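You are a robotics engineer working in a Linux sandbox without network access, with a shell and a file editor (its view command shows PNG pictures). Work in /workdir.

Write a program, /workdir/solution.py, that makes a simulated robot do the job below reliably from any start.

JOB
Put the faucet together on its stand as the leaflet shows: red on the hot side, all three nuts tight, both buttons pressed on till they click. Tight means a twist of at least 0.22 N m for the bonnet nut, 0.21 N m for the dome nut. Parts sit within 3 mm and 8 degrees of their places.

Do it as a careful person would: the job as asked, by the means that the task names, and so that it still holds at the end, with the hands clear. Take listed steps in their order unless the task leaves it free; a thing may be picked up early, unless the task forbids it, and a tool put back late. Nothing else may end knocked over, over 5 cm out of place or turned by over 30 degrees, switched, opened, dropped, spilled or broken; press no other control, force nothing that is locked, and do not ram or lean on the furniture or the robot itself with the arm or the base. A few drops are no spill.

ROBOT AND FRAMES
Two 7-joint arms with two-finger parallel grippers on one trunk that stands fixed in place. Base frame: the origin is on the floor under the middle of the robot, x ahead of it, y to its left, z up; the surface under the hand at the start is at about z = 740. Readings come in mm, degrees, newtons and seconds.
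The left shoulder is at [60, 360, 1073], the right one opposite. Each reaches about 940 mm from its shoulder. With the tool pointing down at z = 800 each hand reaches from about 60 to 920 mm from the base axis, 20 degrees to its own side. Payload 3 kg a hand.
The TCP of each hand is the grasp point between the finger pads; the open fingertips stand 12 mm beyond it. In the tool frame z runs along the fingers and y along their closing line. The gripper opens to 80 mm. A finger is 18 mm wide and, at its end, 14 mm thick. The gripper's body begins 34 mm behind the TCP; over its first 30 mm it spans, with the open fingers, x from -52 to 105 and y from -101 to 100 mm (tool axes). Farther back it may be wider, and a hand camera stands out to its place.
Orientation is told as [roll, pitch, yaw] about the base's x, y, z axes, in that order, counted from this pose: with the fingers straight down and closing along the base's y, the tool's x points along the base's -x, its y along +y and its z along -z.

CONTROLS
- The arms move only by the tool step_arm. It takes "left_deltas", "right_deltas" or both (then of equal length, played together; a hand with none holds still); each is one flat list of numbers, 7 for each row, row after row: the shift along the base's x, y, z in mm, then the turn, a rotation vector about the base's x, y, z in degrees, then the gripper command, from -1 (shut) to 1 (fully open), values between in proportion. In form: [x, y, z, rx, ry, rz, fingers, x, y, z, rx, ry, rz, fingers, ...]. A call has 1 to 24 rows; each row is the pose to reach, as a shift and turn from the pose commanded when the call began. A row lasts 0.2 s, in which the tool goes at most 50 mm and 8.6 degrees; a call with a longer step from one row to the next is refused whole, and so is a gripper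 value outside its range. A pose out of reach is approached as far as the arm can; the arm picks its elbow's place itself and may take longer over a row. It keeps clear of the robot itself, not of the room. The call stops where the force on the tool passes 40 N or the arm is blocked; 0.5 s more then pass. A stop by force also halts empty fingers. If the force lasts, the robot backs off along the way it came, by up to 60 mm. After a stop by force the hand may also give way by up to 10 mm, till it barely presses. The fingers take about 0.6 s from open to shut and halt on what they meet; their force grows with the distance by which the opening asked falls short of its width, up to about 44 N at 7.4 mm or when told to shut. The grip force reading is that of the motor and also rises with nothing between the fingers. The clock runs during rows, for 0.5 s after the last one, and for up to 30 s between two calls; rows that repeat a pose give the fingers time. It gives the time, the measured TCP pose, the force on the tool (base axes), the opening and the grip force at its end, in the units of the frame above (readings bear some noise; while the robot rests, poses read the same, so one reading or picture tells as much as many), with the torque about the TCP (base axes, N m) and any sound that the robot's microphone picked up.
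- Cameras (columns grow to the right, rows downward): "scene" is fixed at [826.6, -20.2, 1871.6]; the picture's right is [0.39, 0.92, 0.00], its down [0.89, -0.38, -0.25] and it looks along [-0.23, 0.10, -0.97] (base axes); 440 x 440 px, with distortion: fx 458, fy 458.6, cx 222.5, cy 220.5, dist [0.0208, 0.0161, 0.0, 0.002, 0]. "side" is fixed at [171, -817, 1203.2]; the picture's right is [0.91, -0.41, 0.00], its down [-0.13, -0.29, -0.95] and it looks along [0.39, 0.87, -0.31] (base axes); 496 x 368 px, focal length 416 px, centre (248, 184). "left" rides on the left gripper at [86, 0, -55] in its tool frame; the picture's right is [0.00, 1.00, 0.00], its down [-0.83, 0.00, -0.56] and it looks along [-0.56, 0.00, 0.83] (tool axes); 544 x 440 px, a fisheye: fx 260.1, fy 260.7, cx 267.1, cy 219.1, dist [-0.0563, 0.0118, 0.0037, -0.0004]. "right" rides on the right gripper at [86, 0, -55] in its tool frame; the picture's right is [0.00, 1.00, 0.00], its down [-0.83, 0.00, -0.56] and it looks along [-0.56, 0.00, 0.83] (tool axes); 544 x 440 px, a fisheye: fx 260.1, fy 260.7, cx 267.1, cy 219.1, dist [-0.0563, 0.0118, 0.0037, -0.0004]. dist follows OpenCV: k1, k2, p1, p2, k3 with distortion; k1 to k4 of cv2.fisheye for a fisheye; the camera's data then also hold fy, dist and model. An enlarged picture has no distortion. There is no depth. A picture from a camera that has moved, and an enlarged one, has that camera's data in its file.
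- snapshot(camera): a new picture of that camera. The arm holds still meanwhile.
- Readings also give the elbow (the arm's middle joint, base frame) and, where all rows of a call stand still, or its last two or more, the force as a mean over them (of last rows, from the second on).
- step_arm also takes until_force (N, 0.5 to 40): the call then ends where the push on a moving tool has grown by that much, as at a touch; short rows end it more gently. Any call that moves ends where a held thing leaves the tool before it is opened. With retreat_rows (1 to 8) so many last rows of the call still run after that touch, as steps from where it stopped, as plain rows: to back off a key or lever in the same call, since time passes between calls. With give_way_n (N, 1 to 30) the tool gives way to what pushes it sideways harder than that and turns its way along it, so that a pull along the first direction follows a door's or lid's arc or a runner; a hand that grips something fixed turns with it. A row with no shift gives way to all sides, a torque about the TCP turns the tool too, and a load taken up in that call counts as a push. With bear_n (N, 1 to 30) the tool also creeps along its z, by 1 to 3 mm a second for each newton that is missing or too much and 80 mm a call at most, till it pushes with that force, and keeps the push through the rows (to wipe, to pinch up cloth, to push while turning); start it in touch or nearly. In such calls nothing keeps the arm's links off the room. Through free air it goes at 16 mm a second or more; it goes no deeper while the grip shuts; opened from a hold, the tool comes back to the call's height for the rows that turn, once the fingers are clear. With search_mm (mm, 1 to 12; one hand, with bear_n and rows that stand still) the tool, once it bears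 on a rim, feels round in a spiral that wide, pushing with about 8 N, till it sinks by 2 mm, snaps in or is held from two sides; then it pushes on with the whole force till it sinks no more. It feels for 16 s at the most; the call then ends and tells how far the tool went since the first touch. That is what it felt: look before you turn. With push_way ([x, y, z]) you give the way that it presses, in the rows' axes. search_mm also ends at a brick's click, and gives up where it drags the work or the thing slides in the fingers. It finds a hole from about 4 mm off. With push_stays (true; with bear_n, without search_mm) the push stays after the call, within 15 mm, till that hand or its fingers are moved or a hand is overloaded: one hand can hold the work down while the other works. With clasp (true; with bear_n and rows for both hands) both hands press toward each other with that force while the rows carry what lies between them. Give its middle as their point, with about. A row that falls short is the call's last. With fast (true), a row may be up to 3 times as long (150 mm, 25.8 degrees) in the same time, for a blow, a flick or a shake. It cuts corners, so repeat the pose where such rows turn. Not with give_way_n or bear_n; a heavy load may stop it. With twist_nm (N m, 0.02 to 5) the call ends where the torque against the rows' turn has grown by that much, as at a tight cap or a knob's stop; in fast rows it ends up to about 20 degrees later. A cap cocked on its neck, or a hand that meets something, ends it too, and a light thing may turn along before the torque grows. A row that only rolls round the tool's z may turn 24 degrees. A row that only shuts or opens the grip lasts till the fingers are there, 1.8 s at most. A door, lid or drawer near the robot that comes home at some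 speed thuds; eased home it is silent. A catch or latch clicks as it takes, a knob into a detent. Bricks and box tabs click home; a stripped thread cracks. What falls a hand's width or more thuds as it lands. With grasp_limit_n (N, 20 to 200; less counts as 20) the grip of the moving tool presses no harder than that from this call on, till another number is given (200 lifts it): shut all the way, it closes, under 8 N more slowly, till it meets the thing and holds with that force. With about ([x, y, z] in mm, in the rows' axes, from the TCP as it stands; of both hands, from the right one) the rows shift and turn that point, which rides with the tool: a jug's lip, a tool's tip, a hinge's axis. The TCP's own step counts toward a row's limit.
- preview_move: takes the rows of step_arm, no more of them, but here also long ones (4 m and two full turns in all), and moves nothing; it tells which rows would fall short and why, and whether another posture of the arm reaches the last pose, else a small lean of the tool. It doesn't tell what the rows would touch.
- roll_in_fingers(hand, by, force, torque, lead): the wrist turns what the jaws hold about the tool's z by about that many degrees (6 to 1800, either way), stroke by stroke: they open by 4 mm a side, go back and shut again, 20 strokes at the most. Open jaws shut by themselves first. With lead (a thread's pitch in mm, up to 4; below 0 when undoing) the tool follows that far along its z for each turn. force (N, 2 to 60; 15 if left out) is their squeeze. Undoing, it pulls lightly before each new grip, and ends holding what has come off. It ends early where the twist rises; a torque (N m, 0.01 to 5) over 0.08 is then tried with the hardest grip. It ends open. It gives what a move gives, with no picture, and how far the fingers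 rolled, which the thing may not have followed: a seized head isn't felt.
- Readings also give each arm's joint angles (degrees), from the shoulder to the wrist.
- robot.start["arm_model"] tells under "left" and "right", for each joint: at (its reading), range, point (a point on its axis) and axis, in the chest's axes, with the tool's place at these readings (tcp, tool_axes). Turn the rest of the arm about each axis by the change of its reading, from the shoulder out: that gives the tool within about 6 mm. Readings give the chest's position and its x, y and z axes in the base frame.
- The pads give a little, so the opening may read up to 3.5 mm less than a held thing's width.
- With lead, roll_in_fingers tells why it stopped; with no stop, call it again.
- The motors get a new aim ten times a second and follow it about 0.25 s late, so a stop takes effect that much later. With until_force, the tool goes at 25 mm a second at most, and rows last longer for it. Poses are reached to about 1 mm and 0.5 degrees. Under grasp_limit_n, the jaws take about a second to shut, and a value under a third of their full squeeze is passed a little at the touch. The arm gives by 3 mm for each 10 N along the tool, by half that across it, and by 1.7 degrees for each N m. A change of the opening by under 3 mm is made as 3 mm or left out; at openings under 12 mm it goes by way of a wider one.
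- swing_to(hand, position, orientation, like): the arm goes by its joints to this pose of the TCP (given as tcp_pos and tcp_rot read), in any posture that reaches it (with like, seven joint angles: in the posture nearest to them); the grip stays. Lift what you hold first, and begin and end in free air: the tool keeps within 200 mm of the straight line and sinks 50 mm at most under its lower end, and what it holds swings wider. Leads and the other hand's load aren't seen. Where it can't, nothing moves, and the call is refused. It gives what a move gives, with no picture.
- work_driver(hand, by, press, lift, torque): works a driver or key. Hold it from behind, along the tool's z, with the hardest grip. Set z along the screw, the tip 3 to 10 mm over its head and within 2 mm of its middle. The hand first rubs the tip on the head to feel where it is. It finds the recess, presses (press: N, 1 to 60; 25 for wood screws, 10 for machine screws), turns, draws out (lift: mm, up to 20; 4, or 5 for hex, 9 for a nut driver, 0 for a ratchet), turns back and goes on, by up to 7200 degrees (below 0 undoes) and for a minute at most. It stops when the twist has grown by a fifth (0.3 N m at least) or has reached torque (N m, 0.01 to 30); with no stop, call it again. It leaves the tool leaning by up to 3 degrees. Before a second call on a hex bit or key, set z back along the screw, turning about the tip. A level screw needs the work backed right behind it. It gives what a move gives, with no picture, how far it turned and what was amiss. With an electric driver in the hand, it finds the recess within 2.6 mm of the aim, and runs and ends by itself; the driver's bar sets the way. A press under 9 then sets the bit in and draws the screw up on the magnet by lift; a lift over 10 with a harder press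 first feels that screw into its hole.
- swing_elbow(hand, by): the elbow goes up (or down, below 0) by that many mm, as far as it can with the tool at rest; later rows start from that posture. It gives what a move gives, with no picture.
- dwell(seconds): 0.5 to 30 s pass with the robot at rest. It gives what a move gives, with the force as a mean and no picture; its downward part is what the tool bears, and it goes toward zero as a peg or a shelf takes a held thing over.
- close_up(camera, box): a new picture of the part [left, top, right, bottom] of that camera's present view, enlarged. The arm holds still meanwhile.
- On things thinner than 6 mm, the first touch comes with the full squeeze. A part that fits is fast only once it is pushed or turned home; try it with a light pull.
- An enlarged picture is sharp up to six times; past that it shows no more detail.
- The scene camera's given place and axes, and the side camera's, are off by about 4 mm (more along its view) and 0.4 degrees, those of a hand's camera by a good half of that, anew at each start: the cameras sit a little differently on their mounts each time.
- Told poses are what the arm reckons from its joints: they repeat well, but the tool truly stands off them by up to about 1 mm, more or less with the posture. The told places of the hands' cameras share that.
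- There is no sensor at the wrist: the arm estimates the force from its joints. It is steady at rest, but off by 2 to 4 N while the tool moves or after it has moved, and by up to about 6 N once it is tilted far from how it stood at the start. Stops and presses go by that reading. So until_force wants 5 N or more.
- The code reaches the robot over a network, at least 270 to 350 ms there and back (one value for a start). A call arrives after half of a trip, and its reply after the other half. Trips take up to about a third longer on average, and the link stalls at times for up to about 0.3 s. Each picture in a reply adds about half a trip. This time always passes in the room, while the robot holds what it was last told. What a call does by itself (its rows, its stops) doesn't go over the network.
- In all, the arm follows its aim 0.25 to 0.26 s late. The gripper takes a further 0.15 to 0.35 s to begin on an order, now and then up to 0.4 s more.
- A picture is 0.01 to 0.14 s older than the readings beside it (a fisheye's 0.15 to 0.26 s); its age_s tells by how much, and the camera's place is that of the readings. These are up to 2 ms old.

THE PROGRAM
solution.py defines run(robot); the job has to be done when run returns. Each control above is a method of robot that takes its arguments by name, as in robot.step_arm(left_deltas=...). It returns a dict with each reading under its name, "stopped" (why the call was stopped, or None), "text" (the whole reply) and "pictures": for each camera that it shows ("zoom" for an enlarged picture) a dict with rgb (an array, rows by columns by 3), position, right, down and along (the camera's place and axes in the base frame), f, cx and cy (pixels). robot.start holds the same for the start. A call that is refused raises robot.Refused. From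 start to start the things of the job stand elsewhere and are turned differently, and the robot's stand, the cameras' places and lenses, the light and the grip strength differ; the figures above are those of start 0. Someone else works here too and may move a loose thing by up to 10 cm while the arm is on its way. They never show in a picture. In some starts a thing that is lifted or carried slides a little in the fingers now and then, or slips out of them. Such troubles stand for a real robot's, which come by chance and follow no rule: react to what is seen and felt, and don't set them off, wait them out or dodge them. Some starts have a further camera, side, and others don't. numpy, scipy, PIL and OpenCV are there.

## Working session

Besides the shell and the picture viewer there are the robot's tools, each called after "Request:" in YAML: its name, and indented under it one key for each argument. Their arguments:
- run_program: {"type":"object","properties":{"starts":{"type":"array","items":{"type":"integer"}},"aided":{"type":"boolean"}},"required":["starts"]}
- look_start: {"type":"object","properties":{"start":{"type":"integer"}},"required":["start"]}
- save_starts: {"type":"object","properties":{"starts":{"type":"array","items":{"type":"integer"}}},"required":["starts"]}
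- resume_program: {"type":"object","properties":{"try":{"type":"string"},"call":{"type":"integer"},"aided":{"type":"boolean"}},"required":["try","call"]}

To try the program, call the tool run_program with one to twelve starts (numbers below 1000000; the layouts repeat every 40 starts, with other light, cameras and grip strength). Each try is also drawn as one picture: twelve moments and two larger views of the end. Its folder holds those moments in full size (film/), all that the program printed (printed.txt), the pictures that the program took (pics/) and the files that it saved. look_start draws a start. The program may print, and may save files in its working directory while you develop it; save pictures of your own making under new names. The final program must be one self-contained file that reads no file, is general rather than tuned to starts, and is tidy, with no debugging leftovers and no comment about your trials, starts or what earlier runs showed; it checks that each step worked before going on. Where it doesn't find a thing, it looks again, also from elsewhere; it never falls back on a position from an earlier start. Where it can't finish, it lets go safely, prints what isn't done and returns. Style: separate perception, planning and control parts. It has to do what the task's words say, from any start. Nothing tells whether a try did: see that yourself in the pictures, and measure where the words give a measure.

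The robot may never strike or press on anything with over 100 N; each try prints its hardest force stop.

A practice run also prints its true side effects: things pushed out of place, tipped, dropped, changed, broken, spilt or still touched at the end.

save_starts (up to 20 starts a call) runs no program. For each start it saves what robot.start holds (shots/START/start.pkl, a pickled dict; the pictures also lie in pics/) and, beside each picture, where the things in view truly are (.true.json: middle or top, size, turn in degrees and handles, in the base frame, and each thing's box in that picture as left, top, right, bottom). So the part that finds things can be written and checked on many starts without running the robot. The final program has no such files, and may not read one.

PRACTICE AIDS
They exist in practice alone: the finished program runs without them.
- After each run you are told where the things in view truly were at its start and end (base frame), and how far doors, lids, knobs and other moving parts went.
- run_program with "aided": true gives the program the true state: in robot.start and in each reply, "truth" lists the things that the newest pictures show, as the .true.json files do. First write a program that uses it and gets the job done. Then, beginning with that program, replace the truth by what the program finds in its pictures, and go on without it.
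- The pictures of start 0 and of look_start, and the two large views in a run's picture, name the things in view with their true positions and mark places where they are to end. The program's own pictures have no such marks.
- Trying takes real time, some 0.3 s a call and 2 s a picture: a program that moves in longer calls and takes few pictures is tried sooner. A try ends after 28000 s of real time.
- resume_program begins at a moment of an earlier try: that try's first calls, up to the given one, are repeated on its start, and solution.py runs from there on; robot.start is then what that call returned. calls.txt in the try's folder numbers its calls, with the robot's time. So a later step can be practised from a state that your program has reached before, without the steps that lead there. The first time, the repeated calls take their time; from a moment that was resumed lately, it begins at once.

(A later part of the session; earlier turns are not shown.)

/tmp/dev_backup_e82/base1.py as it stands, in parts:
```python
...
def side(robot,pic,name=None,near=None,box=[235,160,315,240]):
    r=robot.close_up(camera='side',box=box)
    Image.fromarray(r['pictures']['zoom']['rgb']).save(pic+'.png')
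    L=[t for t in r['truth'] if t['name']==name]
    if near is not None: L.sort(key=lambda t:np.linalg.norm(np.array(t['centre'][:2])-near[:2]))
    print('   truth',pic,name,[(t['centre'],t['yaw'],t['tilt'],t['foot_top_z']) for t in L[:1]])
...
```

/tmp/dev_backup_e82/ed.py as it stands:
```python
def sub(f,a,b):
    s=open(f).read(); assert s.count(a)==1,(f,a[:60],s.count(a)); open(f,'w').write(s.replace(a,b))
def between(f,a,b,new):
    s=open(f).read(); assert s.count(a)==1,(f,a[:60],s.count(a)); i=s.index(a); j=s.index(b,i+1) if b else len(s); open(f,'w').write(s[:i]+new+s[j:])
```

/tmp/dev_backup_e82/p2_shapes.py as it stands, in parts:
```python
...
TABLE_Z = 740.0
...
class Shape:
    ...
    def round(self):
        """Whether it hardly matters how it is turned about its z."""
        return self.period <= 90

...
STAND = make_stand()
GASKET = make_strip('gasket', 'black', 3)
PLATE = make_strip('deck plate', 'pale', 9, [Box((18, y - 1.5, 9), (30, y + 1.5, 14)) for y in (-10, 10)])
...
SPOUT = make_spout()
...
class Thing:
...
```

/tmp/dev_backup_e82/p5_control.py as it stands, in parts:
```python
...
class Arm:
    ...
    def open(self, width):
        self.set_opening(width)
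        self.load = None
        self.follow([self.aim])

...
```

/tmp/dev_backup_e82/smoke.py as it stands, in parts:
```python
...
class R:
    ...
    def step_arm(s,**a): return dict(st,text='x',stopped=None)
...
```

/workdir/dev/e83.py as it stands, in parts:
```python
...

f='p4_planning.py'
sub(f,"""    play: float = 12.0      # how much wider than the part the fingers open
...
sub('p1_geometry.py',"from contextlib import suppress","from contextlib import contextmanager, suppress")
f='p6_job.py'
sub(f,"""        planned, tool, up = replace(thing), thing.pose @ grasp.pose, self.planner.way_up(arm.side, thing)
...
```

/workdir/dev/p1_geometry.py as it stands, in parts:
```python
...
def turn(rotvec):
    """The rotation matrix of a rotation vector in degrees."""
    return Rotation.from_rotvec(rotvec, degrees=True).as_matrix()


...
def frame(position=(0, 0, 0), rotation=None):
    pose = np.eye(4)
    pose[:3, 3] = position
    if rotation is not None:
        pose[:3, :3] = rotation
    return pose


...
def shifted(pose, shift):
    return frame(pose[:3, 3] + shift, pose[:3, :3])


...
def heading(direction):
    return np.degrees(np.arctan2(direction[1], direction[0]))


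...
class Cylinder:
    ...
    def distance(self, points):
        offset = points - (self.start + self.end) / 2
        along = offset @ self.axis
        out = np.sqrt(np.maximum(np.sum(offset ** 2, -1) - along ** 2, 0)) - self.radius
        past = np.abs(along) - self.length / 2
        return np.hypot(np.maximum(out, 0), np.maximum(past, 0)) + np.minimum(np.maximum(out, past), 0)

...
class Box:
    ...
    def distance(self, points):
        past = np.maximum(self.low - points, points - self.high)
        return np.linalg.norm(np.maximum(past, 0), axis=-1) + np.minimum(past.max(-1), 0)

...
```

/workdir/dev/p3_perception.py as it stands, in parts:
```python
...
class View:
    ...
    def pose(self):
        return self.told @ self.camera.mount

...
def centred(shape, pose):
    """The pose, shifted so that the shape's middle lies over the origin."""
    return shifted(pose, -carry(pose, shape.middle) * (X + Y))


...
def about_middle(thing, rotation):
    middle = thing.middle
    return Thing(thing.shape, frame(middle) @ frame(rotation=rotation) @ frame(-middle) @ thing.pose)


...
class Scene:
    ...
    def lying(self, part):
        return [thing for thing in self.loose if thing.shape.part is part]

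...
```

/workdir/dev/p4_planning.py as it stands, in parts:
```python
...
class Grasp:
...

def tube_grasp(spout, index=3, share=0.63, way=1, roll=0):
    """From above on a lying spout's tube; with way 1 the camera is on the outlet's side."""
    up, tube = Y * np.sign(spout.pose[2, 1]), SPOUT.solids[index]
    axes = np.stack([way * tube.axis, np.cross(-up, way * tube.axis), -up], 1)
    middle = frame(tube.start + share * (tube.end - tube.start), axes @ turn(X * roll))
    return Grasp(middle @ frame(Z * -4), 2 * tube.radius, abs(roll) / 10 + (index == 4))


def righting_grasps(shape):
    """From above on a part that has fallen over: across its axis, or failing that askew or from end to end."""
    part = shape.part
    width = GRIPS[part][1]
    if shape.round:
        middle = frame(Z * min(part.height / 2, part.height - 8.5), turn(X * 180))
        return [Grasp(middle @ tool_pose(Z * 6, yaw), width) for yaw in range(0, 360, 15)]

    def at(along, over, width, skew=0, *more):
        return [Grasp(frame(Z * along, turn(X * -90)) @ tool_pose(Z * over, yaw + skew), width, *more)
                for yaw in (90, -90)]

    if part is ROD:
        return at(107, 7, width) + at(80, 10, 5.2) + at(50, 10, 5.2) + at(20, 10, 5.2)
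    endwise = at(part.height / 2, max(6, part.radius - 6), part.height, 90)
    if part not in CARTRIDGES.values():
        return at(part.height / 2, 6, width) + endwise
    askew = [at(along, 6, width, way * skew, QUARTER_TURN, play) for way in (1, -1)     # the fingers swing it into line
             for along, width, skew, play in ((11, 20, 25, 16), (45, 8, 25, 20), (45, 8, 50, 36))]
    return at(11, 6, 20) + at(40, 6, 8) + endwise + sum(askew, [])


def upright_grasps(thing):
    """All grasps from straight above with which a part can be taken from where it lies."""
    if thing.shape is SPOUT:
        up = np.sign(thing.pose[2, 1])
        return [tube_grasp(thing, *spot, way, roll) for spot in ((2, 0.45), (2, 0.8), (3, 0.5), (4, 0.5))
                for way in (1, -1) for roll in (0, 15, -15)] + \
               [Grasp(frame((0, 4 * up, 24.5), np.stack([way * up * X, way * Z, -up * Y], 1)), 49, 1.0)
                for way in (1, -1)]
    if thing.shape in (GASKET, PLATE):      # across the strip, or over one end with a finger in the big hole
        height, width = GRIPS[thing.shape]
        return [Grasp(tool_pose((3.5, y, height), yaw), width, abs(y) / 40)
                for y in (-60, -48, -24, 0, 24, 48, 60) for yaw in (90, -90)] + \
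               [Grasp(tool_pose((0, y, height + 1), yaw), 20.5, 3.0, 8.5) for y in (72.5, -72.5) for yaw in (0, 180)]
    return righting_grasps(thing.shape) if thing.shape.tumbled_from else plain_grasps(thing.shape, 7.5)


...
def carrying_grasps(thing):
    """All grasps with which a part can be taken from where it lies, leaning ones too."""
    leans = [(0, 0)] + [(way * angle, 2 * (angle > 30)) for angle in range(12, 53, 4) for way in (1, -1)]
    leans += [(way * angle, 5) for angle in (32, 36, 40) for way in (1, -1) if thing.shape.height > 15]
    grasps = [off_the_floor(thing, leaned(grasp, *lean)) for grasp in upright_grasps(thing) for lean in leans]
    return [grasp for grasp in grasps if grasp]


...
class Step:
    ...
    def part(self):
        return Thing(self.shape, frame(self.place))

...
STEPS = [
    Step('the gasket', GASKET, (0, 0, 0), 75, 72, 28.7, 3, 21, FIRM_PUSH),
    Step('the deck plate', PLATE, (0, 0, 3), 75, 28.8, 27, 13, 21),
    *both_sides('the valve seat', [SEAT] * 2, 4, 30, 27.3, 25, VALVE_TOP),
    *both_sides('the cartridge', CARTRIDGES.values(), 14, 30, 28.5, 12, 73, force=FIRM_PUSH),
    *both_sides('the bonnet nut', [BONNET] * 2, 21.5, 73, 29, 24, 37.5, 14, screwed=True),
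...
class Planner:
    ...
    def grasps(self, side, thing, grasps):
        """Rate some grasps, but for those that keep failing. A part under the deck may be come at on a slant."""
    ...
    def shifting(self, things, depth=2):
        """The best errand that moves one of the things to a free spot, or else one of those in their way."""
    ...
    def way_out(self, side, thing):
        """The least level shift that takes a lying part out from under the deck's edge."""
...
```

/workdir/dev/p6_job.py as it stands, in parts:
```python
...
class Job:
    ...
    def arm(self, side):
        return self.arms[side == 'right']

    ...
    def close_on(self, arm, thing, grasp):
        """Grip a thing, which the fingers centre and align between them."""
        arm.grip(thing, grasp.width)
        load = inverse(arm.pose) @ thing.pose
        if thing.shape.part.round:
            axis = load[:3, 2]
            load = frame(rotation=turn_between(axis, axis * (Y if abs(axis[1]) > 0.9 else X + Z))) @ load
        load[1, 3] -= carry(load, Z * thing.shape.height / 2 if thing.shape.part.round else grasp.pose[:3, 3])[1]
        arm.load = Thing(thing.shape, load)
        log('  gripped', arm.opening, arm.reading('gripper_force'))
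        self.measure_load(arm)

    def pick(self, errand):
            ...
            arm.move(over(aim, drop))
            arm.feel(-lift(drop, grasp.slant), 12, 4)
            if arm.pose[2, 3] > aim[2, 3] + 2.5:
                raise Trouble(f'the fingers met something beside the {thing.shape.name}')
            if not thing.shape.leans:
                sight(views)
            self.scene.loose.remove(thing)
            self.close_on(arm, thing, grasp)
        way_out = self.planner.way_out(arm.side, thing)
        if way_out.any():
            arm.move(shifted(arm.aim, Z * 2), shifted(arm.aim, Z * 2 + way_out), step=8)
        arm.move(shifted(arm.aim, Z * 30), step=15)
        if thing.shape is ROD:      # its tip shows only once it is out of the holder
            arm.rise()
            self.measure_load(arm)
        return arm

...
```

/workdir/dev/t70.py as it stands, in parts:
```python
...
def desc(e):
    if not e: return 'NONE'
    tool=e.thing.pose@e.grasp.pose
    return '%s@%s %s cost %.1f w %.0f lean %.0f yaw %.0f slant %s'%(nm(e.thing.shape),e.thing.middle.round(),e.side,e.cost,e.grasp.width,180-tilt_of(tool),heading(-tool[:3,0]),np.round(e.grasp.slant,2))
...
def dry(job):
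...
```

```bash
cd /workdir/dev; export OMP_NUM_THREADS=1; cat > e84.py <<'E'
from ed import *
f='p4_planning.py'
between(f,"def tube_grasp(","def righting_grasps",'''def tube_grasp(spout, index=3, share=0.63, way=1, roll=0, skew=0):
    """From above on a lying spout's tube; with way 1 the camera is on the outlet's side."""
    up, tube = Y * np.sign(spout.pose[2, 1]), SPOUT.solids[index]
    axes = np.stack([way * tube.axis, np.cross(-up, way * tube.axis), -up], 1)
    middle = frame(tube.start + share * (tube.end - tube.start), axes @ turn(X * roll) @ turn(Z * skew))
    cost = abs(roll) / 10 + abs(skew) / 3 + (index == 4)
    return Grasp(middle @ frame(Z * -4), 2 * tube.radius, cost, max(12, 3 + abs(skew) * 0.55))


def spout_grasps(spout):
    """Across a lying spout's tube, also askew (the fingers swing it into line), or over its hub from end to end."""
    up = np.sign(spout.pose[2, 1])
    turns = [(roll, 0) for roll in (0, 15, -15)] + [(roll, skew) for roll in (0, 9, -9) for skew in (20, -20, 30, -30)]
    return [tube_grasp(spout, *spot, way, roll, skew) for spot in ((2, 0.45), (2, 0.8), (3, 0.5), (4, 0.5))
            for way in (1, -1) for roll, skew in turns if not skew or spot[1] < 0.8] + \\
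           [Grasp(frame((0, 4 * up, 24.5), np.stack([way * up * X, way * Z, -up * Y], 1)), 49, 1.0) for way in (1, -1)]


''')
between(f,"""    if thing.shape is SPOUT:
        up = np.sign""","    if thing.shape in (GASKET, PLATE):      # across","""    if thing.shape is SPOUT:
        return spout_grasps(thing)
""")
f='p6_job.py'
sub(f,"""        if thing.shape.part.round:
            axis = load[:3, 2]
            load = frame""","""        if thing.shape.part.round or thing.shape is SPOUT:
            axis = load[:3, 2]
            if thing.shape is SPOUT:
                axis = load[:3, :3] @ min(SPOUT.solids, key=lambda solid: solid.distance(grasp.pose[:3, 3])).axis
            load = frame""")
sub(f,"self.planner.way_out(arm.side, thing)","self.planner.way_out(arm.side, arm.held)")
E
python e84.py; python build.py xfull.py; grep -n "class Cylinder" -A22 p1_geometry.py | head -40; cat > t74.py <<'E'
from t72 import *
import time
S,P=load('/tmp/s31.pkl'); t=time.time(); dry(type('J',(),dict(scene=S,planner=P))); print(time.time()-t)
S,P=load('/tmp/s31.pkl'); S.built=[s.part for s in STEPS[:4]]; sp=S.lying(SPOUT)[0]; S.loose=[t for t in S.loose if t.shape not in (GASKET,PLATE)]
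rng=np.random.default_rng(0); p0=sp.pose.copy()
for k in range(8):
    sp.pose=p0; sp.pose=shifted(about_middle(sp,turn(Z*rng.normal(0,1.5))).pose,(*rng.normal(0,1.5,2),0)); t=time.time(); print(desc(P.shifting([sp],0)),'%.1f'%(time.time()-t))
E
python t74.py 2>&1 | cut -c1-200; python - <<'E'
import json,glob
for s in range(20):
    T=[]
    for f in glob.glob('/workdir/shots/%d/pics/*.true.json'%s): j=json.load(open(f)); T+=j.get('things',j)
    g=lambda n:[ [round(x) for x in o['centre'][:2]] for o in T if n in o['name']][:1]
    print(s,g('stand'),g('spout'),end='; ')
E
```

```text
94:class Cylinder:
95-    top = np.zeros((0, 3))      # nothing is taken to lie on it
96-
97-    def __init__(self, start, end, radius):
98-        self.start, self.end, self.radius = np.array(start, float), np.array(end, float), radius
99-        self.length = np.linalg.norm(self.end - self.start)
100-        self.axis = unit(self.end - self.start)
101-        bulge = radius * np.sqrt(np.maximum(1 - self.axis ** 2, 0))
102-        self.bounds = np.minimum(self.start, self.end) - bulge, np.maximum(self.start, self.end) + bulge
103-
104-    def distance(self, points):
105-        offset = points - (self.start + self.end) / 2
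106-        along = offset @ self.axis
107-        out = np.sqrt(np.maximum(np.sum(offset ** 2, -1) - along ** 2, 0)) - self.radius
108-        past = np.abs(along) - self.length / 2
109-        return np.hypot(np.maximum(out, 0), np.maximum(past, 0)) + np.minimum(np.maximum(out, past), 0)
110-
111-    def skin(self, spacing):
112-        rings = [(self.radius, z) for z in np.linspace(0, self.length, int(self.length / spacing) + 2)]
113-        rings += [(r, z) for r in np.arange(1, self.radius, spacing) for z in (0, self.length)]
114-        points = np.vstack([circle(r, z, count=max(6, int(6.3 * r / spacing)))[0] for r, z in rings])
115-        return carry(frame(self.start, turn_between(Z, self.axis)), points)
116-
  shift deck plate@[875. 273. 762.] left cost 6.0 w 55 lean 24 yaw -6 slant 0.0
  shift valve seat@[924. 185. 746.] left cost 10.3 w 20 lean 40 yaw -165 slant 0.0
  shift trim sleeve@[ 901. -233.  770.] right cost 7.2 w 45 lean 32 yaw -8 slant 0.0
  shift spout@[849.  25. 753.] left cost 18.7 w 20 lean 26 yaw 160 slant 0.0
  fetch spout@[410. 240. 753.] right cost 8.8 w 20 lean 3 yaw 68 slant 0.0
  fetch red button@[580.  15. 749.] left cost 7.7 w 22 lean 0 yaw 0 slant 0.0
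  fetch lift rod@[ 918. -113.  810.] right cost 8.8 w 15 lean 32 yaw 20 slant 0.0
plan ok
32.55037808418274
spout@[848.  26. 753.] left cost 18.8 w 20 lean 22 yaw 156 slant 0.0 6.9
spout@[848.  26. 753.] left cost 19.1 w 20 lean 26 yaw 160 slant 0.0 6.9
spout@[850.  24. 753.] left cost 18.0 w 20 lean 22 yaw 158 slant 0.0 7.0
spout@[848.  25. 753.] left cost 19.2 w 20 lean 26 yaw 158 slant 0.0 5.8
spout@[848.  23. 753.] left cost 18.9 w 20 lean 26 yaw 156 slant 0.0 6.0
spout@[848.  25. 753.] left cost 19.1 w 20 lean 26 yaw 159 slant 0.0 6.5
spout@[850.  25. 753.] left cost 18.1 w 20 lean 22 yaw 157 slant 0.0 6.3
spout@[848.  26. 753.] left cost 19.4 w 20 lean 26 yaw 162 slant 0.0 6.6
0 [] [[720, 98]]; 1 [] [[702, -430]]; 2 [] [[460, -180]]; 3 [] [[455, -51]]; 4 [] [[590, -425]]; 5 [] [[633, -270]]; 6 [] [[746, 59]]; 7 [] [[559, -365]]; 8 [] [[400, -231]]; 9 [] [[443, -31]]; 10 [] [[857, 141]]; 11 [] [[899, -422]]; 12 [] [[483, -226]]; 13 [] [[509, -531]]; 14 [] [[854, -179]]; 15 [] [[566, -326]]; 16 [] [[784, 154]]; 17 [] [[398, -67]]; 18 [] [[653, -182]]; 19 [] [[776, 43]]; 
```

```bash
cd /workdir/dev; export OMP_NUM_THREADS=1; cat > mc3.py <<'E'
from t72 import *
S,P=load('/tmp/s31.pkl'); rng=np.random.default_rng(1); S.furniture=[]; S.built=[s.part for s in STEPS[:4]]; n=0
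while n<150:
    st=frame((rng.choice([625,675,725]),rng.choice([0,50,100,-50]),790)); S.stand={'left':st,'right':st}
    sp=Thing(SPOUT,frame((rng.uniform(700,900),rng.uniform(-200,250),TABLE_Z),turn(Z*rng.uniform(0,360)))@centred(SPOUT,SPOUT.rests[rng.integers(2)]))
    gap=Thing(STAND,st).distance(sp.skin).min()
    if gap<12 or gap>110: continue
    n+=1; S.loose=[sp]; gs=carrying_grasps(sp)
    best=min([g.cost for side in ('left','right') for g in P.grasps(side,sp,gs)[0]],default=np.inf)
    print(n,st[:2,3],sp.middle[:2].round(),round(heading(sp.pose[:,0])),round(sp.pose[2,1]),'gap %.0f cost %.1f'%(gap,best),flush=True)
E
nohup nice python mc3.py > /tmp/mc3.txt 2>&1 &
grep -n "def error" -A22 *.py | head -40 | cut -c1-220; grep -n "def begin" -A22 *.py | head -40 | cut -c1-220
cat > /workdir/solution.py <<'E'
import numpy as np
STAGES = [26.3]
def run(robot):
    s = robot.start
    print(s['left_tcp_pos'], s['left_tcp_rot'], s['left_force'], s['left_opening'])
    for w in STAGES:
        r = robot.step_arm(left_deltas=[0, 0, 0, 0, 0, 0, w / 40 - 1]); print(r['left_opening'], r['left_gripper_force'], r['left_tcp_pos'])
    robot.step_arm(left_deltas=[x for z in (20, 50, 90) for x in (0, 0, z, 0, 0, 0, w / 40 - 1)])
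    r = robot.snapshot(camera='left')
    print([t for t in r.get('truth', []) if 'seat' in t['name']])
E
```

```text
harness.py:81:def error(th):
harness.py-82-    c = [t for t in ROBOT.last.get('truth', []) if t['name'] == TRUE.get(th.shape.name, th.shape.name)]
harness.py-83-    if not c: return ''
harness.py-84-    lo, hi = th.shape.skin.min(0), th.shape.skin.max(0); m = carry(th.pose, (lo + hi) / 2); t = min(c, key=lambda t: np.linalg.norm(m - t['centre'])); d = m - t['centre']
harness.py-85-    return '%s %s tilt %s' % ('ERR' if np.linalg.norm(d) > 3 and th.shape is not SPOUT else 'err', d.round(1), t['tilt'])
harness.py-86-def check(job, step):
harness.py-87-    if not job.scene.stand: return ''
harness.py-88-    if step is None: return extra(ROBOT.last)[:300]
harness.py-89-    return error(Thing(step.shape, job.scene.stand['right'] @ step.part.pose))
harness.py-90-def resume(job):
harness.py-91-    done = len(job.scene.built)
harness.py-92-    try:
harness.py-93-        for step in STEPS[done:]:
harness.py-94-            job.attempt(job.carry_out, step); done += 1; save(job, 'step%d' % done)
harness.py-95-    except Trouble as trouble: print('Giving up', trouble)
harness.py-96-    job.attempt(job.withdraw); print('done', done)
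harness.py:48:def begin(robot):
harness.py-49-    global ROBOT
harness.py-50-    ROBOT = Counted(robot)
harness.py-51-    if not CHECKPOINT: return Job(ROBOT), {}
harness.py-52-    u = U(io.BytesIO(base64.b64decode(CHECKPOINT))); u.link = Link(ROBOT); n, d, more = u.load()
harness.py-53-    ROBOT.n = n; job = Job.__new__(Job); job.__dict__.update(d)
harness.py-54-    job.planner = Planner(job.scene, {a.side: a.reach for a in job.arms})
harness.py-55-    for a in job.arms: a.__dict__.setdefault('commanded', a.aim); a.__dict__.setdefault('width', 0)
harness.py-56-    job.__dict__.setdefault('surveys', 1); job.scene.__dict__.setdefault('upset', False); job.scene.__dict__.setdefault('refuted', []); job.__dict__.setdefault('lost_at', None)
harness.py-57-    return job, more
harness.py-58-def state(arm, tag=''):
harness.py-59-    r = ROBOT.last
harness.py-60-    print('[%d]' % ROBOT.n, tag, 'F', arm.reading('force'), 'T', arm.reading('wrist_torque'), 'o', arm.opening, extra(r).replace("the force on the tool changed by as much as was asked; the commanded pose no
harness.py-61-def side(job, name=None, half=70, up=35):
harness.py-62-    p = SIDE; c = job.scene.stand['right'][:3, 3] + Z * up; q = carry(inverse(pose_of_picture(p)), c); u = np.array([p['cx'], p['cy']]) + p['f'] * q[:2] / q[2]; h = p['f'] * half / q[2]
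harness.py-63-    r = ROBOT.close_up(camera='side', box=[int(x) for x in (*(u - h), *(u + h))]); Image.fromarray(r['pictures']['zoom']['rgb']).save('s%03d.jpg' % ROBOT.n, quality=88)
harness.py-64-    print('[%d] side' % ROBOT.n, [(t['name'], t['centre'], t['yaw'], t['tilt'], t['foot_top_z']) for t in r.get('truth', []) if (name is None or name in t['name']) and np.hypot(t['centre'][0] - c[0], t['cen
harness.py-65-SIDE = dict(position=np.array([171, -817, 1203.2]), right=np.array([0.91, -0.41, 0.00]), down=np.array([-0.13, -0.29, -0.95]), along=np.array([0.39, 0.87, -0.31]), f=416, cx=248, cy=184)
harness.py-66-def rel(job, arm, t=''):
harness.py-67-    r = inverse(job.scene.stand[arm.side]) @ (arm.held.pose if arm.load else arm.pose)
harness.py-68-    state(arm, '%s h %s y%.1f' % (t, r[:3, 3], heading(r[:, 0])))
harness.py-69-def go(job, arm, d, r=(0, 0, 0), **kw):
harness.py-70-    arm.link.call('step_arm', **{arm.side + '_deltas': [float(v) for k in (.33, .66, 1, 1, 1) for v in (*(k * np.array(d)), *(k * np.array(r)), arm.fingers)]}, **kw); rel(job, arm, str(d))
```

Request:
resume_program:
  try: "062_start30"
  call: 197
  aided: true

```text
start 30: the program ran to its end; ended at 387 s after 3 calls; force stops 0; side effects: none; picture: runs/063_start30/film.png
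truly, at the start (base frame, mm): deck gasket middle [587.0, 357.0, 759.0], turned -80.0 degrees; deck plate middle [680.0, 500.0, 747.0], turned -170.0 degrees; valve seat middle [466.0, 11.0, 745.0], turned 171.0 degrees; red cartridge middle [432.0, 156.0, 770.0], turned 116.0 degrees; trim sleeve middle [911.0, -194.0, 755.0], turned -94.0 degrees; faucet handle middle [800.0, 42.0, 752.0], turned 147.0 degrees; valve seat middle [724.0, 50.0, 745.0], turned -127.0 degrees; blue cartridge middle [517.0, 150.0, 770.0], turned -144.0 degrees; trim sleeve middle [614.0, -403.0, 755.0], turned 69.0 degrees; faucet handle middle [360.0, 28.0, 752.0], turned -136.0 degrees; faucet spout middle [676.0, -186.0, 753.0], turned -17.0 degrees; lift rod middle [755.0, -46.0, 810.0], turned -78.0 degrees; bonnet nut middle [755.0, 363.0, 748.0], turned -4.0 degrees; red index button middle [522.0, -184.0, 745.0], turned -58.0 degrees; bonnet nut middle [700.0, 183.0, 748.0], turned -121.0 degrees; blue index button middle [727.0, -315.0, 745.0], turned 37.0 degrees
truly, at the end (base frame, mm): deck gasket middle [629.0, 100.0, 791.0], turned -90.0 degrees; deck plate middle [629.0, 101.0, 800.0], turned -90.0 degrees; valve seat middle [625.0, 151.0, 799.0], turned -159.0 degrees; red cartridge middle [432.0, 156.0, 770.0], turned 116.0 degrees; trim sleeve middle [911.0, -194.0, 755.0], turned -94.0 degrees; faucet handle middle [800.0, 42.0, 752.0], turned 147.0 degrees; valve seat middle [625.0, 49.0, 799.0], turned 12.0 degrees; blue cartridge middle [517.0, 150.0, 770.0], turned -144.0 degrees; trim sleeve middle [614.0, -403.0, 755.0], turned 69.0 degrees; faucet handle middle [360.0, 28.0, 752.0], turned -136.0 degrees; faucet spout middle [676.0, -186.0, 753.0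], turned -17.0 degrees; lift rod middle [755.0, -46.0, 810.0], turned -78.0 degrees; bonnet nut middle [755.0, 363.0, 748.0], turned -4.0 degrees; red index button middle [522.0, -184.0, 745.0], turned -58.0 degrees; bonnet nut middle [700.0, 183.0, 748.0], turned -121.0 degrees; blue index button middle [727.0, -315.0, 745.0], turned 37.0 degrees
[625.1, 49.3, 832.3] [0.0, -0.1, -60.4] [-0.1, 0.5, 2.5] 16.9
26.6 0.1 [625.5, 49.6, 832.3]
[{'name': 'valve seat', 'centre': [625.0, 151.0, 799.0], 'size': [20.0, 20.0, 10.0], 'yaw': -159.0, 'tilt': 0, 'foot_top_z': [794.0, 804.0]}, {'name': 'valve seat', 'centre': [625.0, 49.0, 799.0], 'size': [20.0, 20.0, 10.0], 'yaw': 12.0, 'tilt': 0, 'foot_top_z': [794.0, 804.0]}]
```

```bash
cat > /workdir/solution.py <<'E'
import numpy as np
STAGES = [25.9]
SIDE = 1.0
def run(robot):
    s = robot.start
    y = np.radians(s['left_tcp_rot'][2]); d = SIDE * np.array([-np.sin(y), np.cos(y)])
    if SIDE:
        r = robot.step_arm(left_deltas=[float(d[0]), float(d[1]), 0.8, 0, 0, 0, -1] * 2); print(r['left_tcp_pos'], r['left_force'])
    for w in STAGES:
        r = robot.step_arm(left_deltas=[0, 0, 0, 0, 0, 0, w / 40 - 1]); print(r['left_opening'], r['left_gripper_force'], r['left_tcp_pos'])
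    robot.step_arm(left_deltas=[x for z in (20, 50, 90) for x in (0, 0, z, 0, 0, 0, w / 40 - 1)])
    r = robot.snapshot(camera='left')
    print([(t['centre'], t['tilt']) for t in r.get('truth', []) if 'seat' in t['name']][1:])
E
wc -l /tmp/mc3.txt; grep -c inf /tmp/mc3.txt; awk '$NF>10' /tmp/mc3.txt | head -30
```

```text
150 /tmp/mc3.txt
4
3 [675.   0.] [806.   7.] 22 1 gap 17 cost 12.2
41 [725.   0.] [844. -22.] 104 1 gap 21 cost 11.8
50 [725. -50.] [858.  26.] 81 -1 gap 40 cost inf
67 [725. -50.] [887.   1.] -97 -1 gap 70 cost inf
70 [675.  50.] [848. -34.] 107 1 gap 70 cost 14.4
77 [675. -50.] [861.   8.] 95 -1 gap 105 cost 13.6
82 [725. -50.] [872. -33.] -105 -1 gap 47 cost inf
88 [725.   0.] [891. 100.] 110 -1 gap 85 cost inf
89 [725.  50.] [891.  96.] 131 -1 gap 64 cost 18.4
94 [675.  50.] [873. -64.] 116 1 gap 86 cost 17.9
```

Request:
resume_program:
  try: "062_start30"
  call: 197
  aided: true

```text
start 30: the program ran to its end; ended at 389 s after 4 calls; force stops 0; side effects: none; picture: runs/064_start30/film.png
truly, at the start (base frame, mm): deck gasket middle [587.0, 357.0, 759.0], turned -80.0 degrees; deck plate middle [680.0, 500.0, 747.0], turned -170.0 degrees; valve seat middle [466.0, 11.0, 745.0], turned 171.0 degrees; red cartridge middle [432.0, 156.0, 770.0], turned 116.0 degrees; trim sleeve middle [911.0, -194.0, 755.0], turned -94.0 degrees; faucet handle middle [800.0, 42.0, 752.0], turned 147.0 degrees; valve seat middle [724.0, 50.0, 745.0], turned -127.0 degrees; blue cartridge middle [517.0, 150.0, 770.0], turned -144.0 degrees; trim sleeve middle [614.0, -403.0, 755.0], turned 69.0 degrees; faucet handle middle [360.0, 28.0, 752.0], turned -136.0 degrees; faucet spout middle [676.0, -186.0, 753.0], turned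 -17.0 degrees; lift rod middle [755.0, -46.0, 810.0], turned -78.0 degrees; bonnet nut middle [755.0, 363.0, 748.0], turned -4.0 degrees; red index button middle [522.0, -184.0, 745.0], turned -58.0 degrees; bonnet nut middle [700.0, 183.0, 748.0], turned -121.0 degrees; blue index button middle [727.0, -315.0, 745.0], turned 37.0 degrees
truly, at the end (base frame, mm): deck gasket middle [629.0, 100.0, 791.0], turned -90.0 degrees; deck plate middle [629.0, 101.0, 800.0], turned -90.0 degrees; valve seat middle [625.0, 151.0, 799.0], turned -159.0 degrees; red cartridge middle [432.0, 156.0, 770.0], turned 116.0 degrees; trim sleeve middle [911.0, -194.0, 755.0], turned -94.0 degrees; faucet handle middle [800.0, 42.0, 752.0], turned 147.0 degrees; valve seat middle [625.0, 49.0, 799.0], turned 15.0 degrees; blue cartridge middle [517.0, 150.0, 770.0], turned -144.0 degrees; trim sleeve middle [614.0, -403.0, 755.0], turned 69.0 degrees; faucet handle middle [360.0, 28.0, 752.0], turned -136.0 degrees; faucet spout middle [676.0, -186.0, 753.0], turned -17.0 degrees; lift rod middle [755.0, -46.0, 810.0], turned -78.0 degrees; bonnet nut middle [755.0, 363.0, 748.0], turned -4.0 degrees; red index button middle [522.0, -184.0, 745.0], turned -58.0 degrees; bonnet nut middle [700.0, 183.0, 748.0], turned -121.0 degrees; blue index button middle [727.0, -315.0, 745.0], turned 37.0 degrees
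[625.6, 49.6, 832.1] [-0.9, 0.3, 0.6]
26.0 0.1 [625.8, 49.7, 832.3]
[([625.0, 49.0, 799.0], 0)]
```

```bash
sed -i 's/^SIDE = .*/SIDE = -2.0/' /workdir/solution.py
```

```text
(no output)
```

Request:
resume_program:
  try: "062_start30"
  call: 197
  aided: true

```text
start 30: the program ran to its end; ended at 389 s after 4 calls; force stops 0; side effects: none; picture: runs/065_start30/film.png
truly, at the start (base frame, mm): deck gasket middle [587.0, 357.0, 759.0], turned -80.0 degrees; deck plate middle [680.0, 500.0, 747.0], turned -170.0 degrees; valve seat middle [466.0, 11.0, 745.0], turned 171.0 degrees; red cartridge middle [432.0, 156.0, 770.0], turned 116.0 degrees; trim sleeve middle [911.0, -194.0, 755.0], turned -94.0 degrees; faucet handle middle [800.0, 42.0, 752.0], turned 147.0 degrees; valve seat middle [724.0, 50.0, 745.0], turned -127.0 degrees; blue cartridge middle [517.0, 150.0, 770.0], turned -144.0 degrees; trim sleeve middle [614.0, -403.0, 755.0], turned 69.0 degrees; faucet handle middle [360.0, 28.0, 752.0], turned -136.0 degrees; faucet spout middle [676.0, -186.0, 753.0], turned -17.0 degrees; lift rod middle [755.0, -46.0, 810.0], turned -78.0 degrees; bonnet nut middle [755.0, 363.0, 748.0], turned -4.0 degrees; red index button middle [522.0, -184.0, 745.0], turned -58.0 degrees; bonnet nut middle [700.0, 183.0, 748.0], turned -121.0 degrees; blue index button middle [727.0, -315.0, 745.0], turned 37.0 degrees
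truly, at the end (base frame, mm): deck gasket middle [629.0, 100.0, 791.0], turned -90.0 degrees; deck plate middle [629.0, 101.0, 800.0], turned -90.0 degrees; valve seat middle [625.0, 151.0, 799.0], turned -159.0 degrees; red cartridge middle [432.0, 156.0, 770.0], turned 116.0 degrees; trim sleeve middle [911.0, -194.0, 755.0], turned -94.0 degrees; faucet handle middle [800.0, 42.0, 752.0], turned 147.0 degrees; valve seat middle [624.0, 49.0, 799.0], turned -10.0 degrees; blue cartridge middle [517.0, 150.0, 770.0], turned -144.0 degrees; trim sleeve middle [614.0, -403.0, 755.0], turned 69.0 degrees; faucet handle middle [360.0, 28.0, 752.0], turned -136.0 degrees; faucet spout middle [676.0, -186.0, 753.0], turned -17.0 degrees; lift rod middle [755.0, -46.0, 810.0], turned -78.0 degrees; bonnet nut middle [755.0, 363.0, 748.0], turned -4.0 degrees; red index button middle [522.0, -184.0, 745.0], turned -58.0 degrees; bonnet nut middle [700.0, 183.0, 748.0], turned -121.0 degrees; blue index button middle [727.0, -315.0, 745.0], turned 37.0 degrees
[623.7, 48.4, 832.2] [1.9, 1.8, 0.6]
25.7 0.1 [623.7, 48.4, 832.2]
[([624.0, 49.0, 799.0], 0)]
```

```bash
sed -i 's/^SIDE = .*/SIDE = 0/' /workdir/solution.py
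```

```text
(no output)
```

Request:
resume_program:
  try: "062_start30"
  call: 197
  aided: true

```text
start 30: the program ran to its end; ended at 387 s after 3 calls; force stops 0; side effects: none; picture: runs/066_start30/film.png
truly, at the start (base frame, mm): deck gasket middle [587.0, 357.0, 759.0], turned -80.0 degrees; deck plate middle [680.0, 500.0, 747.0], turned -170.0 degrees; valve seat middle [466.0, 11.0, 745.0], turned 171.0 degrees; red cartridge middle [432.0, 156.0, 770.0], turned 116.0 degrees; trim sleeve middle [911.0, -194.0, 755.0], turned -94.0 degrees; faucet handle middle [800.0, 42.0, 752.0], turned 147.0 degrees; valve seat middle [724.0, 50.0, 745.0], turned -127.0 degrees; blue cartridge middle [517.0, 150.0, 770.0], turned -144.0 degrees; trim sleeve middle [614.0, -403.0, 755.0], turned 69.0 degrees; faucet handle middle [360.0, 28.0, 752.0], turned -136.0 degrees; faucet spout middle [676.0, -186.0, 753.0], turned -17.0 degrees; lift rod middle [755.0, -46.0, 810.0], turned -78.0 degrees; bonnet nut middle [755.0, 363.0, 748.0], turned -4.0 degrees; red index button middle [522.0, -184.0, 745.0], turned -58.0 degrees; bonnet nut middle [700.0, 183.0, 748.0], turned -121.0 degrees; blue index button middle [727.0, -315.0, 745.0], turned 37.0 degrees
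truly, at the end (base frame, mm): deck gasket middle [629.0, 100.0, 791.0], turned -90.0 degrees; deck plate middle [629.0, 101.0, 800.0], turned -90.0 degrees; valve seat middle [625.0, 151.0, 799.0], turned -159.0 degrees; red cartridge middle [432.0, 156.0, 770.0], turned 116.0 degrees; trim sleeve middle [911.0, -194.0, 755.0], turned -94.0 degrees; faucet handle middle [800.0, 42.0, 752.0], turned 147.0 degrees; valve seat middle [625.0, 49.0, 799.0], turned 11.0 degrees; blue cartridge middle [517.0, 150.0, 770.0], turned -144.0 degrees; trim sleeve middle [614.0, -403.0, 755.0], turned 69.0 degrees; faucet handle middle [360.0, 28.0, 752.0], turned -136.0 degrees; faucet spout middle [676.0, -186.0, 753.0], turned -17.0 degrees; lift rod middle [755.0, -46.0, 810.0], turned -78.0 degrees; bonnet nut middle [755.0, 363.0, 748.0], turned -4.0 degrees; red index button middle [522.0, -184.0, 745.0], turned -58.0 degrees; bonnet nut middle [700.0, 183.0, 748.0], turned -121.0 degrees; blue index button middle [727.0, -315.0, 745.0], turned 37.0 degrees
26.0 0.7 [625.2, 49.4, 832.3]
[([625.0, 49.0, 799.0], 0)]
```

```bash
sed -i 's/^STAGES = .*/STAGES = [20.4, 27]/' /workdir/solution.py; sed -i "s/r\['left_tcp_pos'\])\$/r['left_tcp_pos'], [(t['centre'], t['tilt']) for t in robot.snapshot(camera='left').get('truth', []) if 'seat' in t['name']])/" /workdir/solution.py; cd /workdir/runs/062_start30; python - <<'E'
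import glob,os
fs=sorted(int(os.path.basename(f).split('_')[0]) for f in glob.glob('pics/*_zoom.png'))
L=[l.split() for l in open('calls.txt')]
k=0;prev=0;out=[]
for l in L:
    t=float(l[1]); s=f"{l[0]}:{t-prev:.1f}"; prev=t
    if l[3]=='close_up': s+=f"[P{fs[k]}]"; k+=1
    out.append(s)
print(' '.join(out[252:335]))
E
```

```text
253:4.6 254:1.7 255:0.5[P298] 256:2.3 257:2.6 258:1.4 259:1.7 260:6.3 261:3.2 262:0.5[P306] 263:0.9[P307] 264:2.0 265:0.5[P309] 266:1.6 267:2.6 268:0.6[P312] 269:2.2 270:0.6[P314] 271:2.8 272:2.9 273:1.3 274:0.5[P318] 275:2.3 276:1.3 277:1.3 278:1.2 279:2.1 280:1.4 281:1.5 282:1.3 283:1.2 284:2.5 285:2.5 286:1.5 287:1.5 288:1.3 289:1.8 290:1.3 291:1.7 292:1.2 293:1.7 294:2.2 295:2.0 296:2.4 297:1.8 298:1.4 299:2.7 300:0.5[P346] 301:1.0[P347] 302:2.1 303:0.6[P349] 304:1.6 305:2.7 306:0.6[P352] 307:2.3 308:0.5[P354] 309:1.9 310:2.7 311:1.2 312:0.6[P358] 313:2.3 314:1.5 315:1.2 316:1.2 317:1.3 318:1.2 319:2.5 320:2.6 321:2.9 322:1.3 323:2.0 324:1.3 325:1.7 326:4.7 327:4.7 328:2.5 329:2.5 330:1.7 331:1.2 332:1.2 333:1.5 334:2.2 335:1.9
```

Request:
resume_program:
  try: "062_start30"
  call: 197
  aided: true

```text
start 30: the program ran to its end; ended at 390 s after 6 calls; force stops 0; side effects: none; picture: runs/067_start30/film.png
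truly, at the start (base frame, mm): deck gasket middle [587.0, 357.0, 759.0], turned -80.0 degrees; deck plate middle [680.0, 500.0, 747.0], turned -170.0 degrees; valve seat middle [466.0, 11.0, 745.0], turned 171.0 degrees; red cartridge middle [432.0, 156.0, 770.0], turned 116.0 degrees; trim sleeve middle [911.0, -194.0, 755.0], turned -94.0 degrees; faucet handle middle [800.0, 42.0, 752.0], turned 147.0 degrees; valve seat middle [724.0, 50.0, 745.0], turned -127.0 degrees; blue cartridge middle [517.0, 150.0, 770.0], turned -144.0 degrees; trim sleeve middle [614.0, -403.0, 755.0], turned 69.0 degrees; faucet handle middle [360.0, 28.0, 752.0], turned -136.0 degrees; faucet spout middle [676.0, -186.0, 753.0], turned -17.0 degrees; lift rod middle [755.0, -46.0, 810.0], turned -78.0 degrees; bonnet nut middle [755.0, 363.0, 748.0], turned -4.0 degrees; red index button middle [522.0, -184.0, 745.0], turned -58.0 degrees; bonnet nut middle [700.0, 183.0, 748.0], turned -121.0 degrees; blue index button middle [727.0, -315.0, 745.0], turned 37.0 degrees
truly, at the end (base frame, mm): deck gasket middle [629.0, 100.0, 791.0], turned -90.0 degrees; deck plate middle [629.0, 101.0, 800.0], turned -90.0 degrees; valve seat middle [625.0, 151.0, 799.0], turned -159.0 degrees; red cartridge middle [432.0, 156.0, 770.0], turned 116.0 degrees; trim sleeve middle [911.0, -194.0, 755.0], turned -94.0 degrees; faucet handle middle [800.0, 42.0, 752.0], turned 147.0 degrees; valve seat middle [625.0, 49.0, 799.0], turned 11.0 degrees; blue cartridge middle [517.0, 150.0, 770.0], turned -144.0 degrees; trim sleeve middle [614.0, -403.0, 755.0], turned 69.0 degrees; faucet handle middle [360.0, 28.0, 752.0], turned -136.0 degrees; faucet spout middle [676.0, -186.0, 753.0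], turned -17.0 degrees; lift rod middle [755.0, -46.0, 810.0], turned -78.0 degrees; bonnet nut middle [755.0, 363.0, 748.0], turned -4.0 degrees; red index button middle [522.0, -184.0, 745.0], turned -58.0 degrees; bonnet nut middle [700.0, 183.0, 748.0], turned -121.0 degrees; blue index button middle [727.0, -315.0, 745.0], turned 37.0 degrees
20.9 1.1 [625.3, 49.4, 832.3] [([625.0, 151.0, 799.0], 0), ([625.0, 49.0, 799.0], 0)]
27.1 0.1 [625.5, 49.5, 832.3] [([625.0, 151.0, 799.0], 0), ([625.0, 49.0, 799.0], 0)]
[([625.0, 49.0, 799.0], 0)]
```

```bash
cat > /workdir/solution.py <<'E'
import numpy as np
def run(robot):
    s = robot.start
    print(s['left_tcp_pos'], s['left_tcp_rot'], s['left_force'], s['left_opening'])
    def tell(tag, r):
        print(tag, r['left_tcp_pos'], r['left_tcp_rot'][2], r['left_force'], r['left_opening'], str(r['stopped'])[:20])
    def truth():
        print([(t['centre'], t['tilt'], t['yaw']) for t in robot.snapshot(camera='left').get('truth', []) if ('seat' in t['name'] or 'blue c' in t['name']) and t['centre'][1] < 80])
    truth()
    r = robot.step_arm(left_deltas=[0, 0, 0, 0, 0, 0, -1]); tell('hold', r)
    for k in range(3):
        spare = 28 - r['left_force'][2]
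        if spare > 3:
            r = robot.step_arm(left_deltas=[x for z in (.33, .66, 1) for x in (0, 0, -0.3 * spare * z, 0, 0, 0, -1)]); tell('push', r)
    truth()
    for way in (1, -1, -1, 1):
        r = robot.step_arm(left_deltas=[x for a in range(6, 43, 6) for x in (0, 0, 0, 0, 0, way * a, -1)]); tell('twist', r)
        truth()
        spare = 28 - r['left_force'][2]
        if spare > 3:
            r = robot.step_arm(left_deltas=[x for z in (.33, .66, 1) for x in (0, 0, -0.3 * spare * z, 0, 0, 0, -1)]); tell('push', r)
    truth()
E
```

```text
(no output)
```

Request:
resume_program:
  try: "062_start30"
  call: 321
  aided: true

```text
start 30: the program ran to its end; ended at 664 s after 19 calls; force stops 0; side effects: fc cold is still touched; picture: runs/068_start30/film.png
truly, at the start (base frame, mm): deck gasket middle [587.0, 357.0, 759.0], turned -80.0 degrees; deck plate middle [680.0, 500.0, 747.0], turned -170.0 degrees; valve seat middle [466.0, 11.0, 745.0], turned 171.0 degrees; red cartridge middle [432.0, 156.0, 770.0], turned 116.0 degrees; trim sleeve middle [911.0, -194.0, 755.0], turned -94.0 degrees; faucet handle middle [800.0, 42.0, 752.0], turned 147.0 degrees; valve seat middle [724.0, 50.0, 745.0], turned -127.0 degrees; blue cartridge middle [517.0, 150.0, 770.0], turned -144.0 degrees; trim sleeve middle [614.0, -403.0, 755.0], turned 69.0 degrees; faucet handle middle [360.0, 28.0, 752.0], turned -136.0 degrees; faucet spout middle [676.0, -186.0, 753.0], turned -17.0 degrees; lift rod middle [755.0, -46.0, 810.0], turned -78.0 degrees; bonnet nut middle [755.0, 363.0, 748.0], turned -4.0 degrees; red index button middle [522.0, -184.0, 745.0], turned -58.0 degrees; bonnet nut middle [700.0, 183.0, 748.0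], turned -121.0 degrees; blue index button middle [727.0, -315.0, 745.0], turned 37.0 degrees
truly, at the end (base frame, mm): deck gasket middle [629.0, 100.0, 791.0], turned -90.0 degrees; deck plate middle [629.0, 101.0, 800.0], turned -90.0 degrees; red cartridge middle [626.0, 151.0, 833.0], turned 131.0 degrees; trim sleeve middle [430.0, -120.0, 755.0], turned -4.0 degrees; faucet handle middle [469.0, 0.0, 752.0], turned -15.0 degrees; blue cartridge middle [626.0, 48.0, 834.0], turned -116.0 degrees; trim sleeve middle [614.0, -403.0, 755.0], turned 69.0 degrees; faucet handle middle [360.0, 28.0, 752.0], turned -136.0 degrees; faucet spout middle [676.0, -186.0, 753.0], turned -17.0 degrees; lift rod middle [755.0, -46.0, 810.0], turned -78.0 degrees; bonnet nut middle [755.0, 363.0, 748.0], turned -4.0 degrees; red index button middle [522.0, -184.0, 745.0], turned -58.0 degrees; bonnet nut middle [700.0, 183.0, 748.0], turned -121.0 degrees; blue index button middle [727.0, -315.0, 745.0], turned 37.0 degrees; dome nut middle [552.0, -78.0, 749.0], turned 56.0 degrees; spout holder middle [703.0, -58.0, 760.0], turned -78.0 degrees
[625.9, 48.4, 861.8] [0.0, -0.1, -60.1] [-0.2, -0.3, 3.5] 7.9
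[([626.0, 48.0, 843.0], 2, -141.0)]
hold [625.5, 48.5, 861.9] -60.1 [1.9, -1.9, 3.6] 7.9 None
push [625.4, 48.4, 861.8] -60.1 [-1.3, 0.2, 15.0] 7.9 None
push [625.7, 48.4, 861.3] -60.1 [-3.2, 1.4, 21.1] 7.9 None
push [626.3, 48.4, 860.8] -60.1 [-4.6, 2.5, 25.6] 7.9 None
[([626.0, 48.0, 842.0], 2, -140.0)]
twist [627.8, 48.0, 859.4] -18.4 [0.7, 1.9, 21.3] 7.9 None
[([627.0, 49.0, 841.0], 5, -109.0)]
push [627.8, 48.1, 859.1] -18.3 [1.7, 0.1, 20.5] 7.9 None
twist [627.8, 46.8, 858.0] -60.0 [-0.2, -2.3, 20.7] 7.9 None
[([627.0, 47.0, 840.0], 6, -123.0)]
push [627.7, 46.8, 857.6] -60.2 [-2.8, -0.1, 26.4] 7.9 None
twist [626.0, 46.2, 856.4] -101.9 [-6.1, -1.4, 24.6] 7.9 None
[([626.0, 46.0, 840.0], 6, -135.0)]
push [625.8, 46.2, 855.5] -102.1 [-3.7, -1.8, 22.7] 7.7 None
twist [626.5, 47.3, 849.3] -60.4 [1.5, -2.4, 11.5] 7.7 None
[([626.0, 48.0, 834.0], 5, -116.0)]
push [626.4, 47.5, 849.1] -60.2 [-2.9, 0.0, 20.9] 7.7 None
[([626.0, 48.0, 834.0], 5, -116.0)]
```

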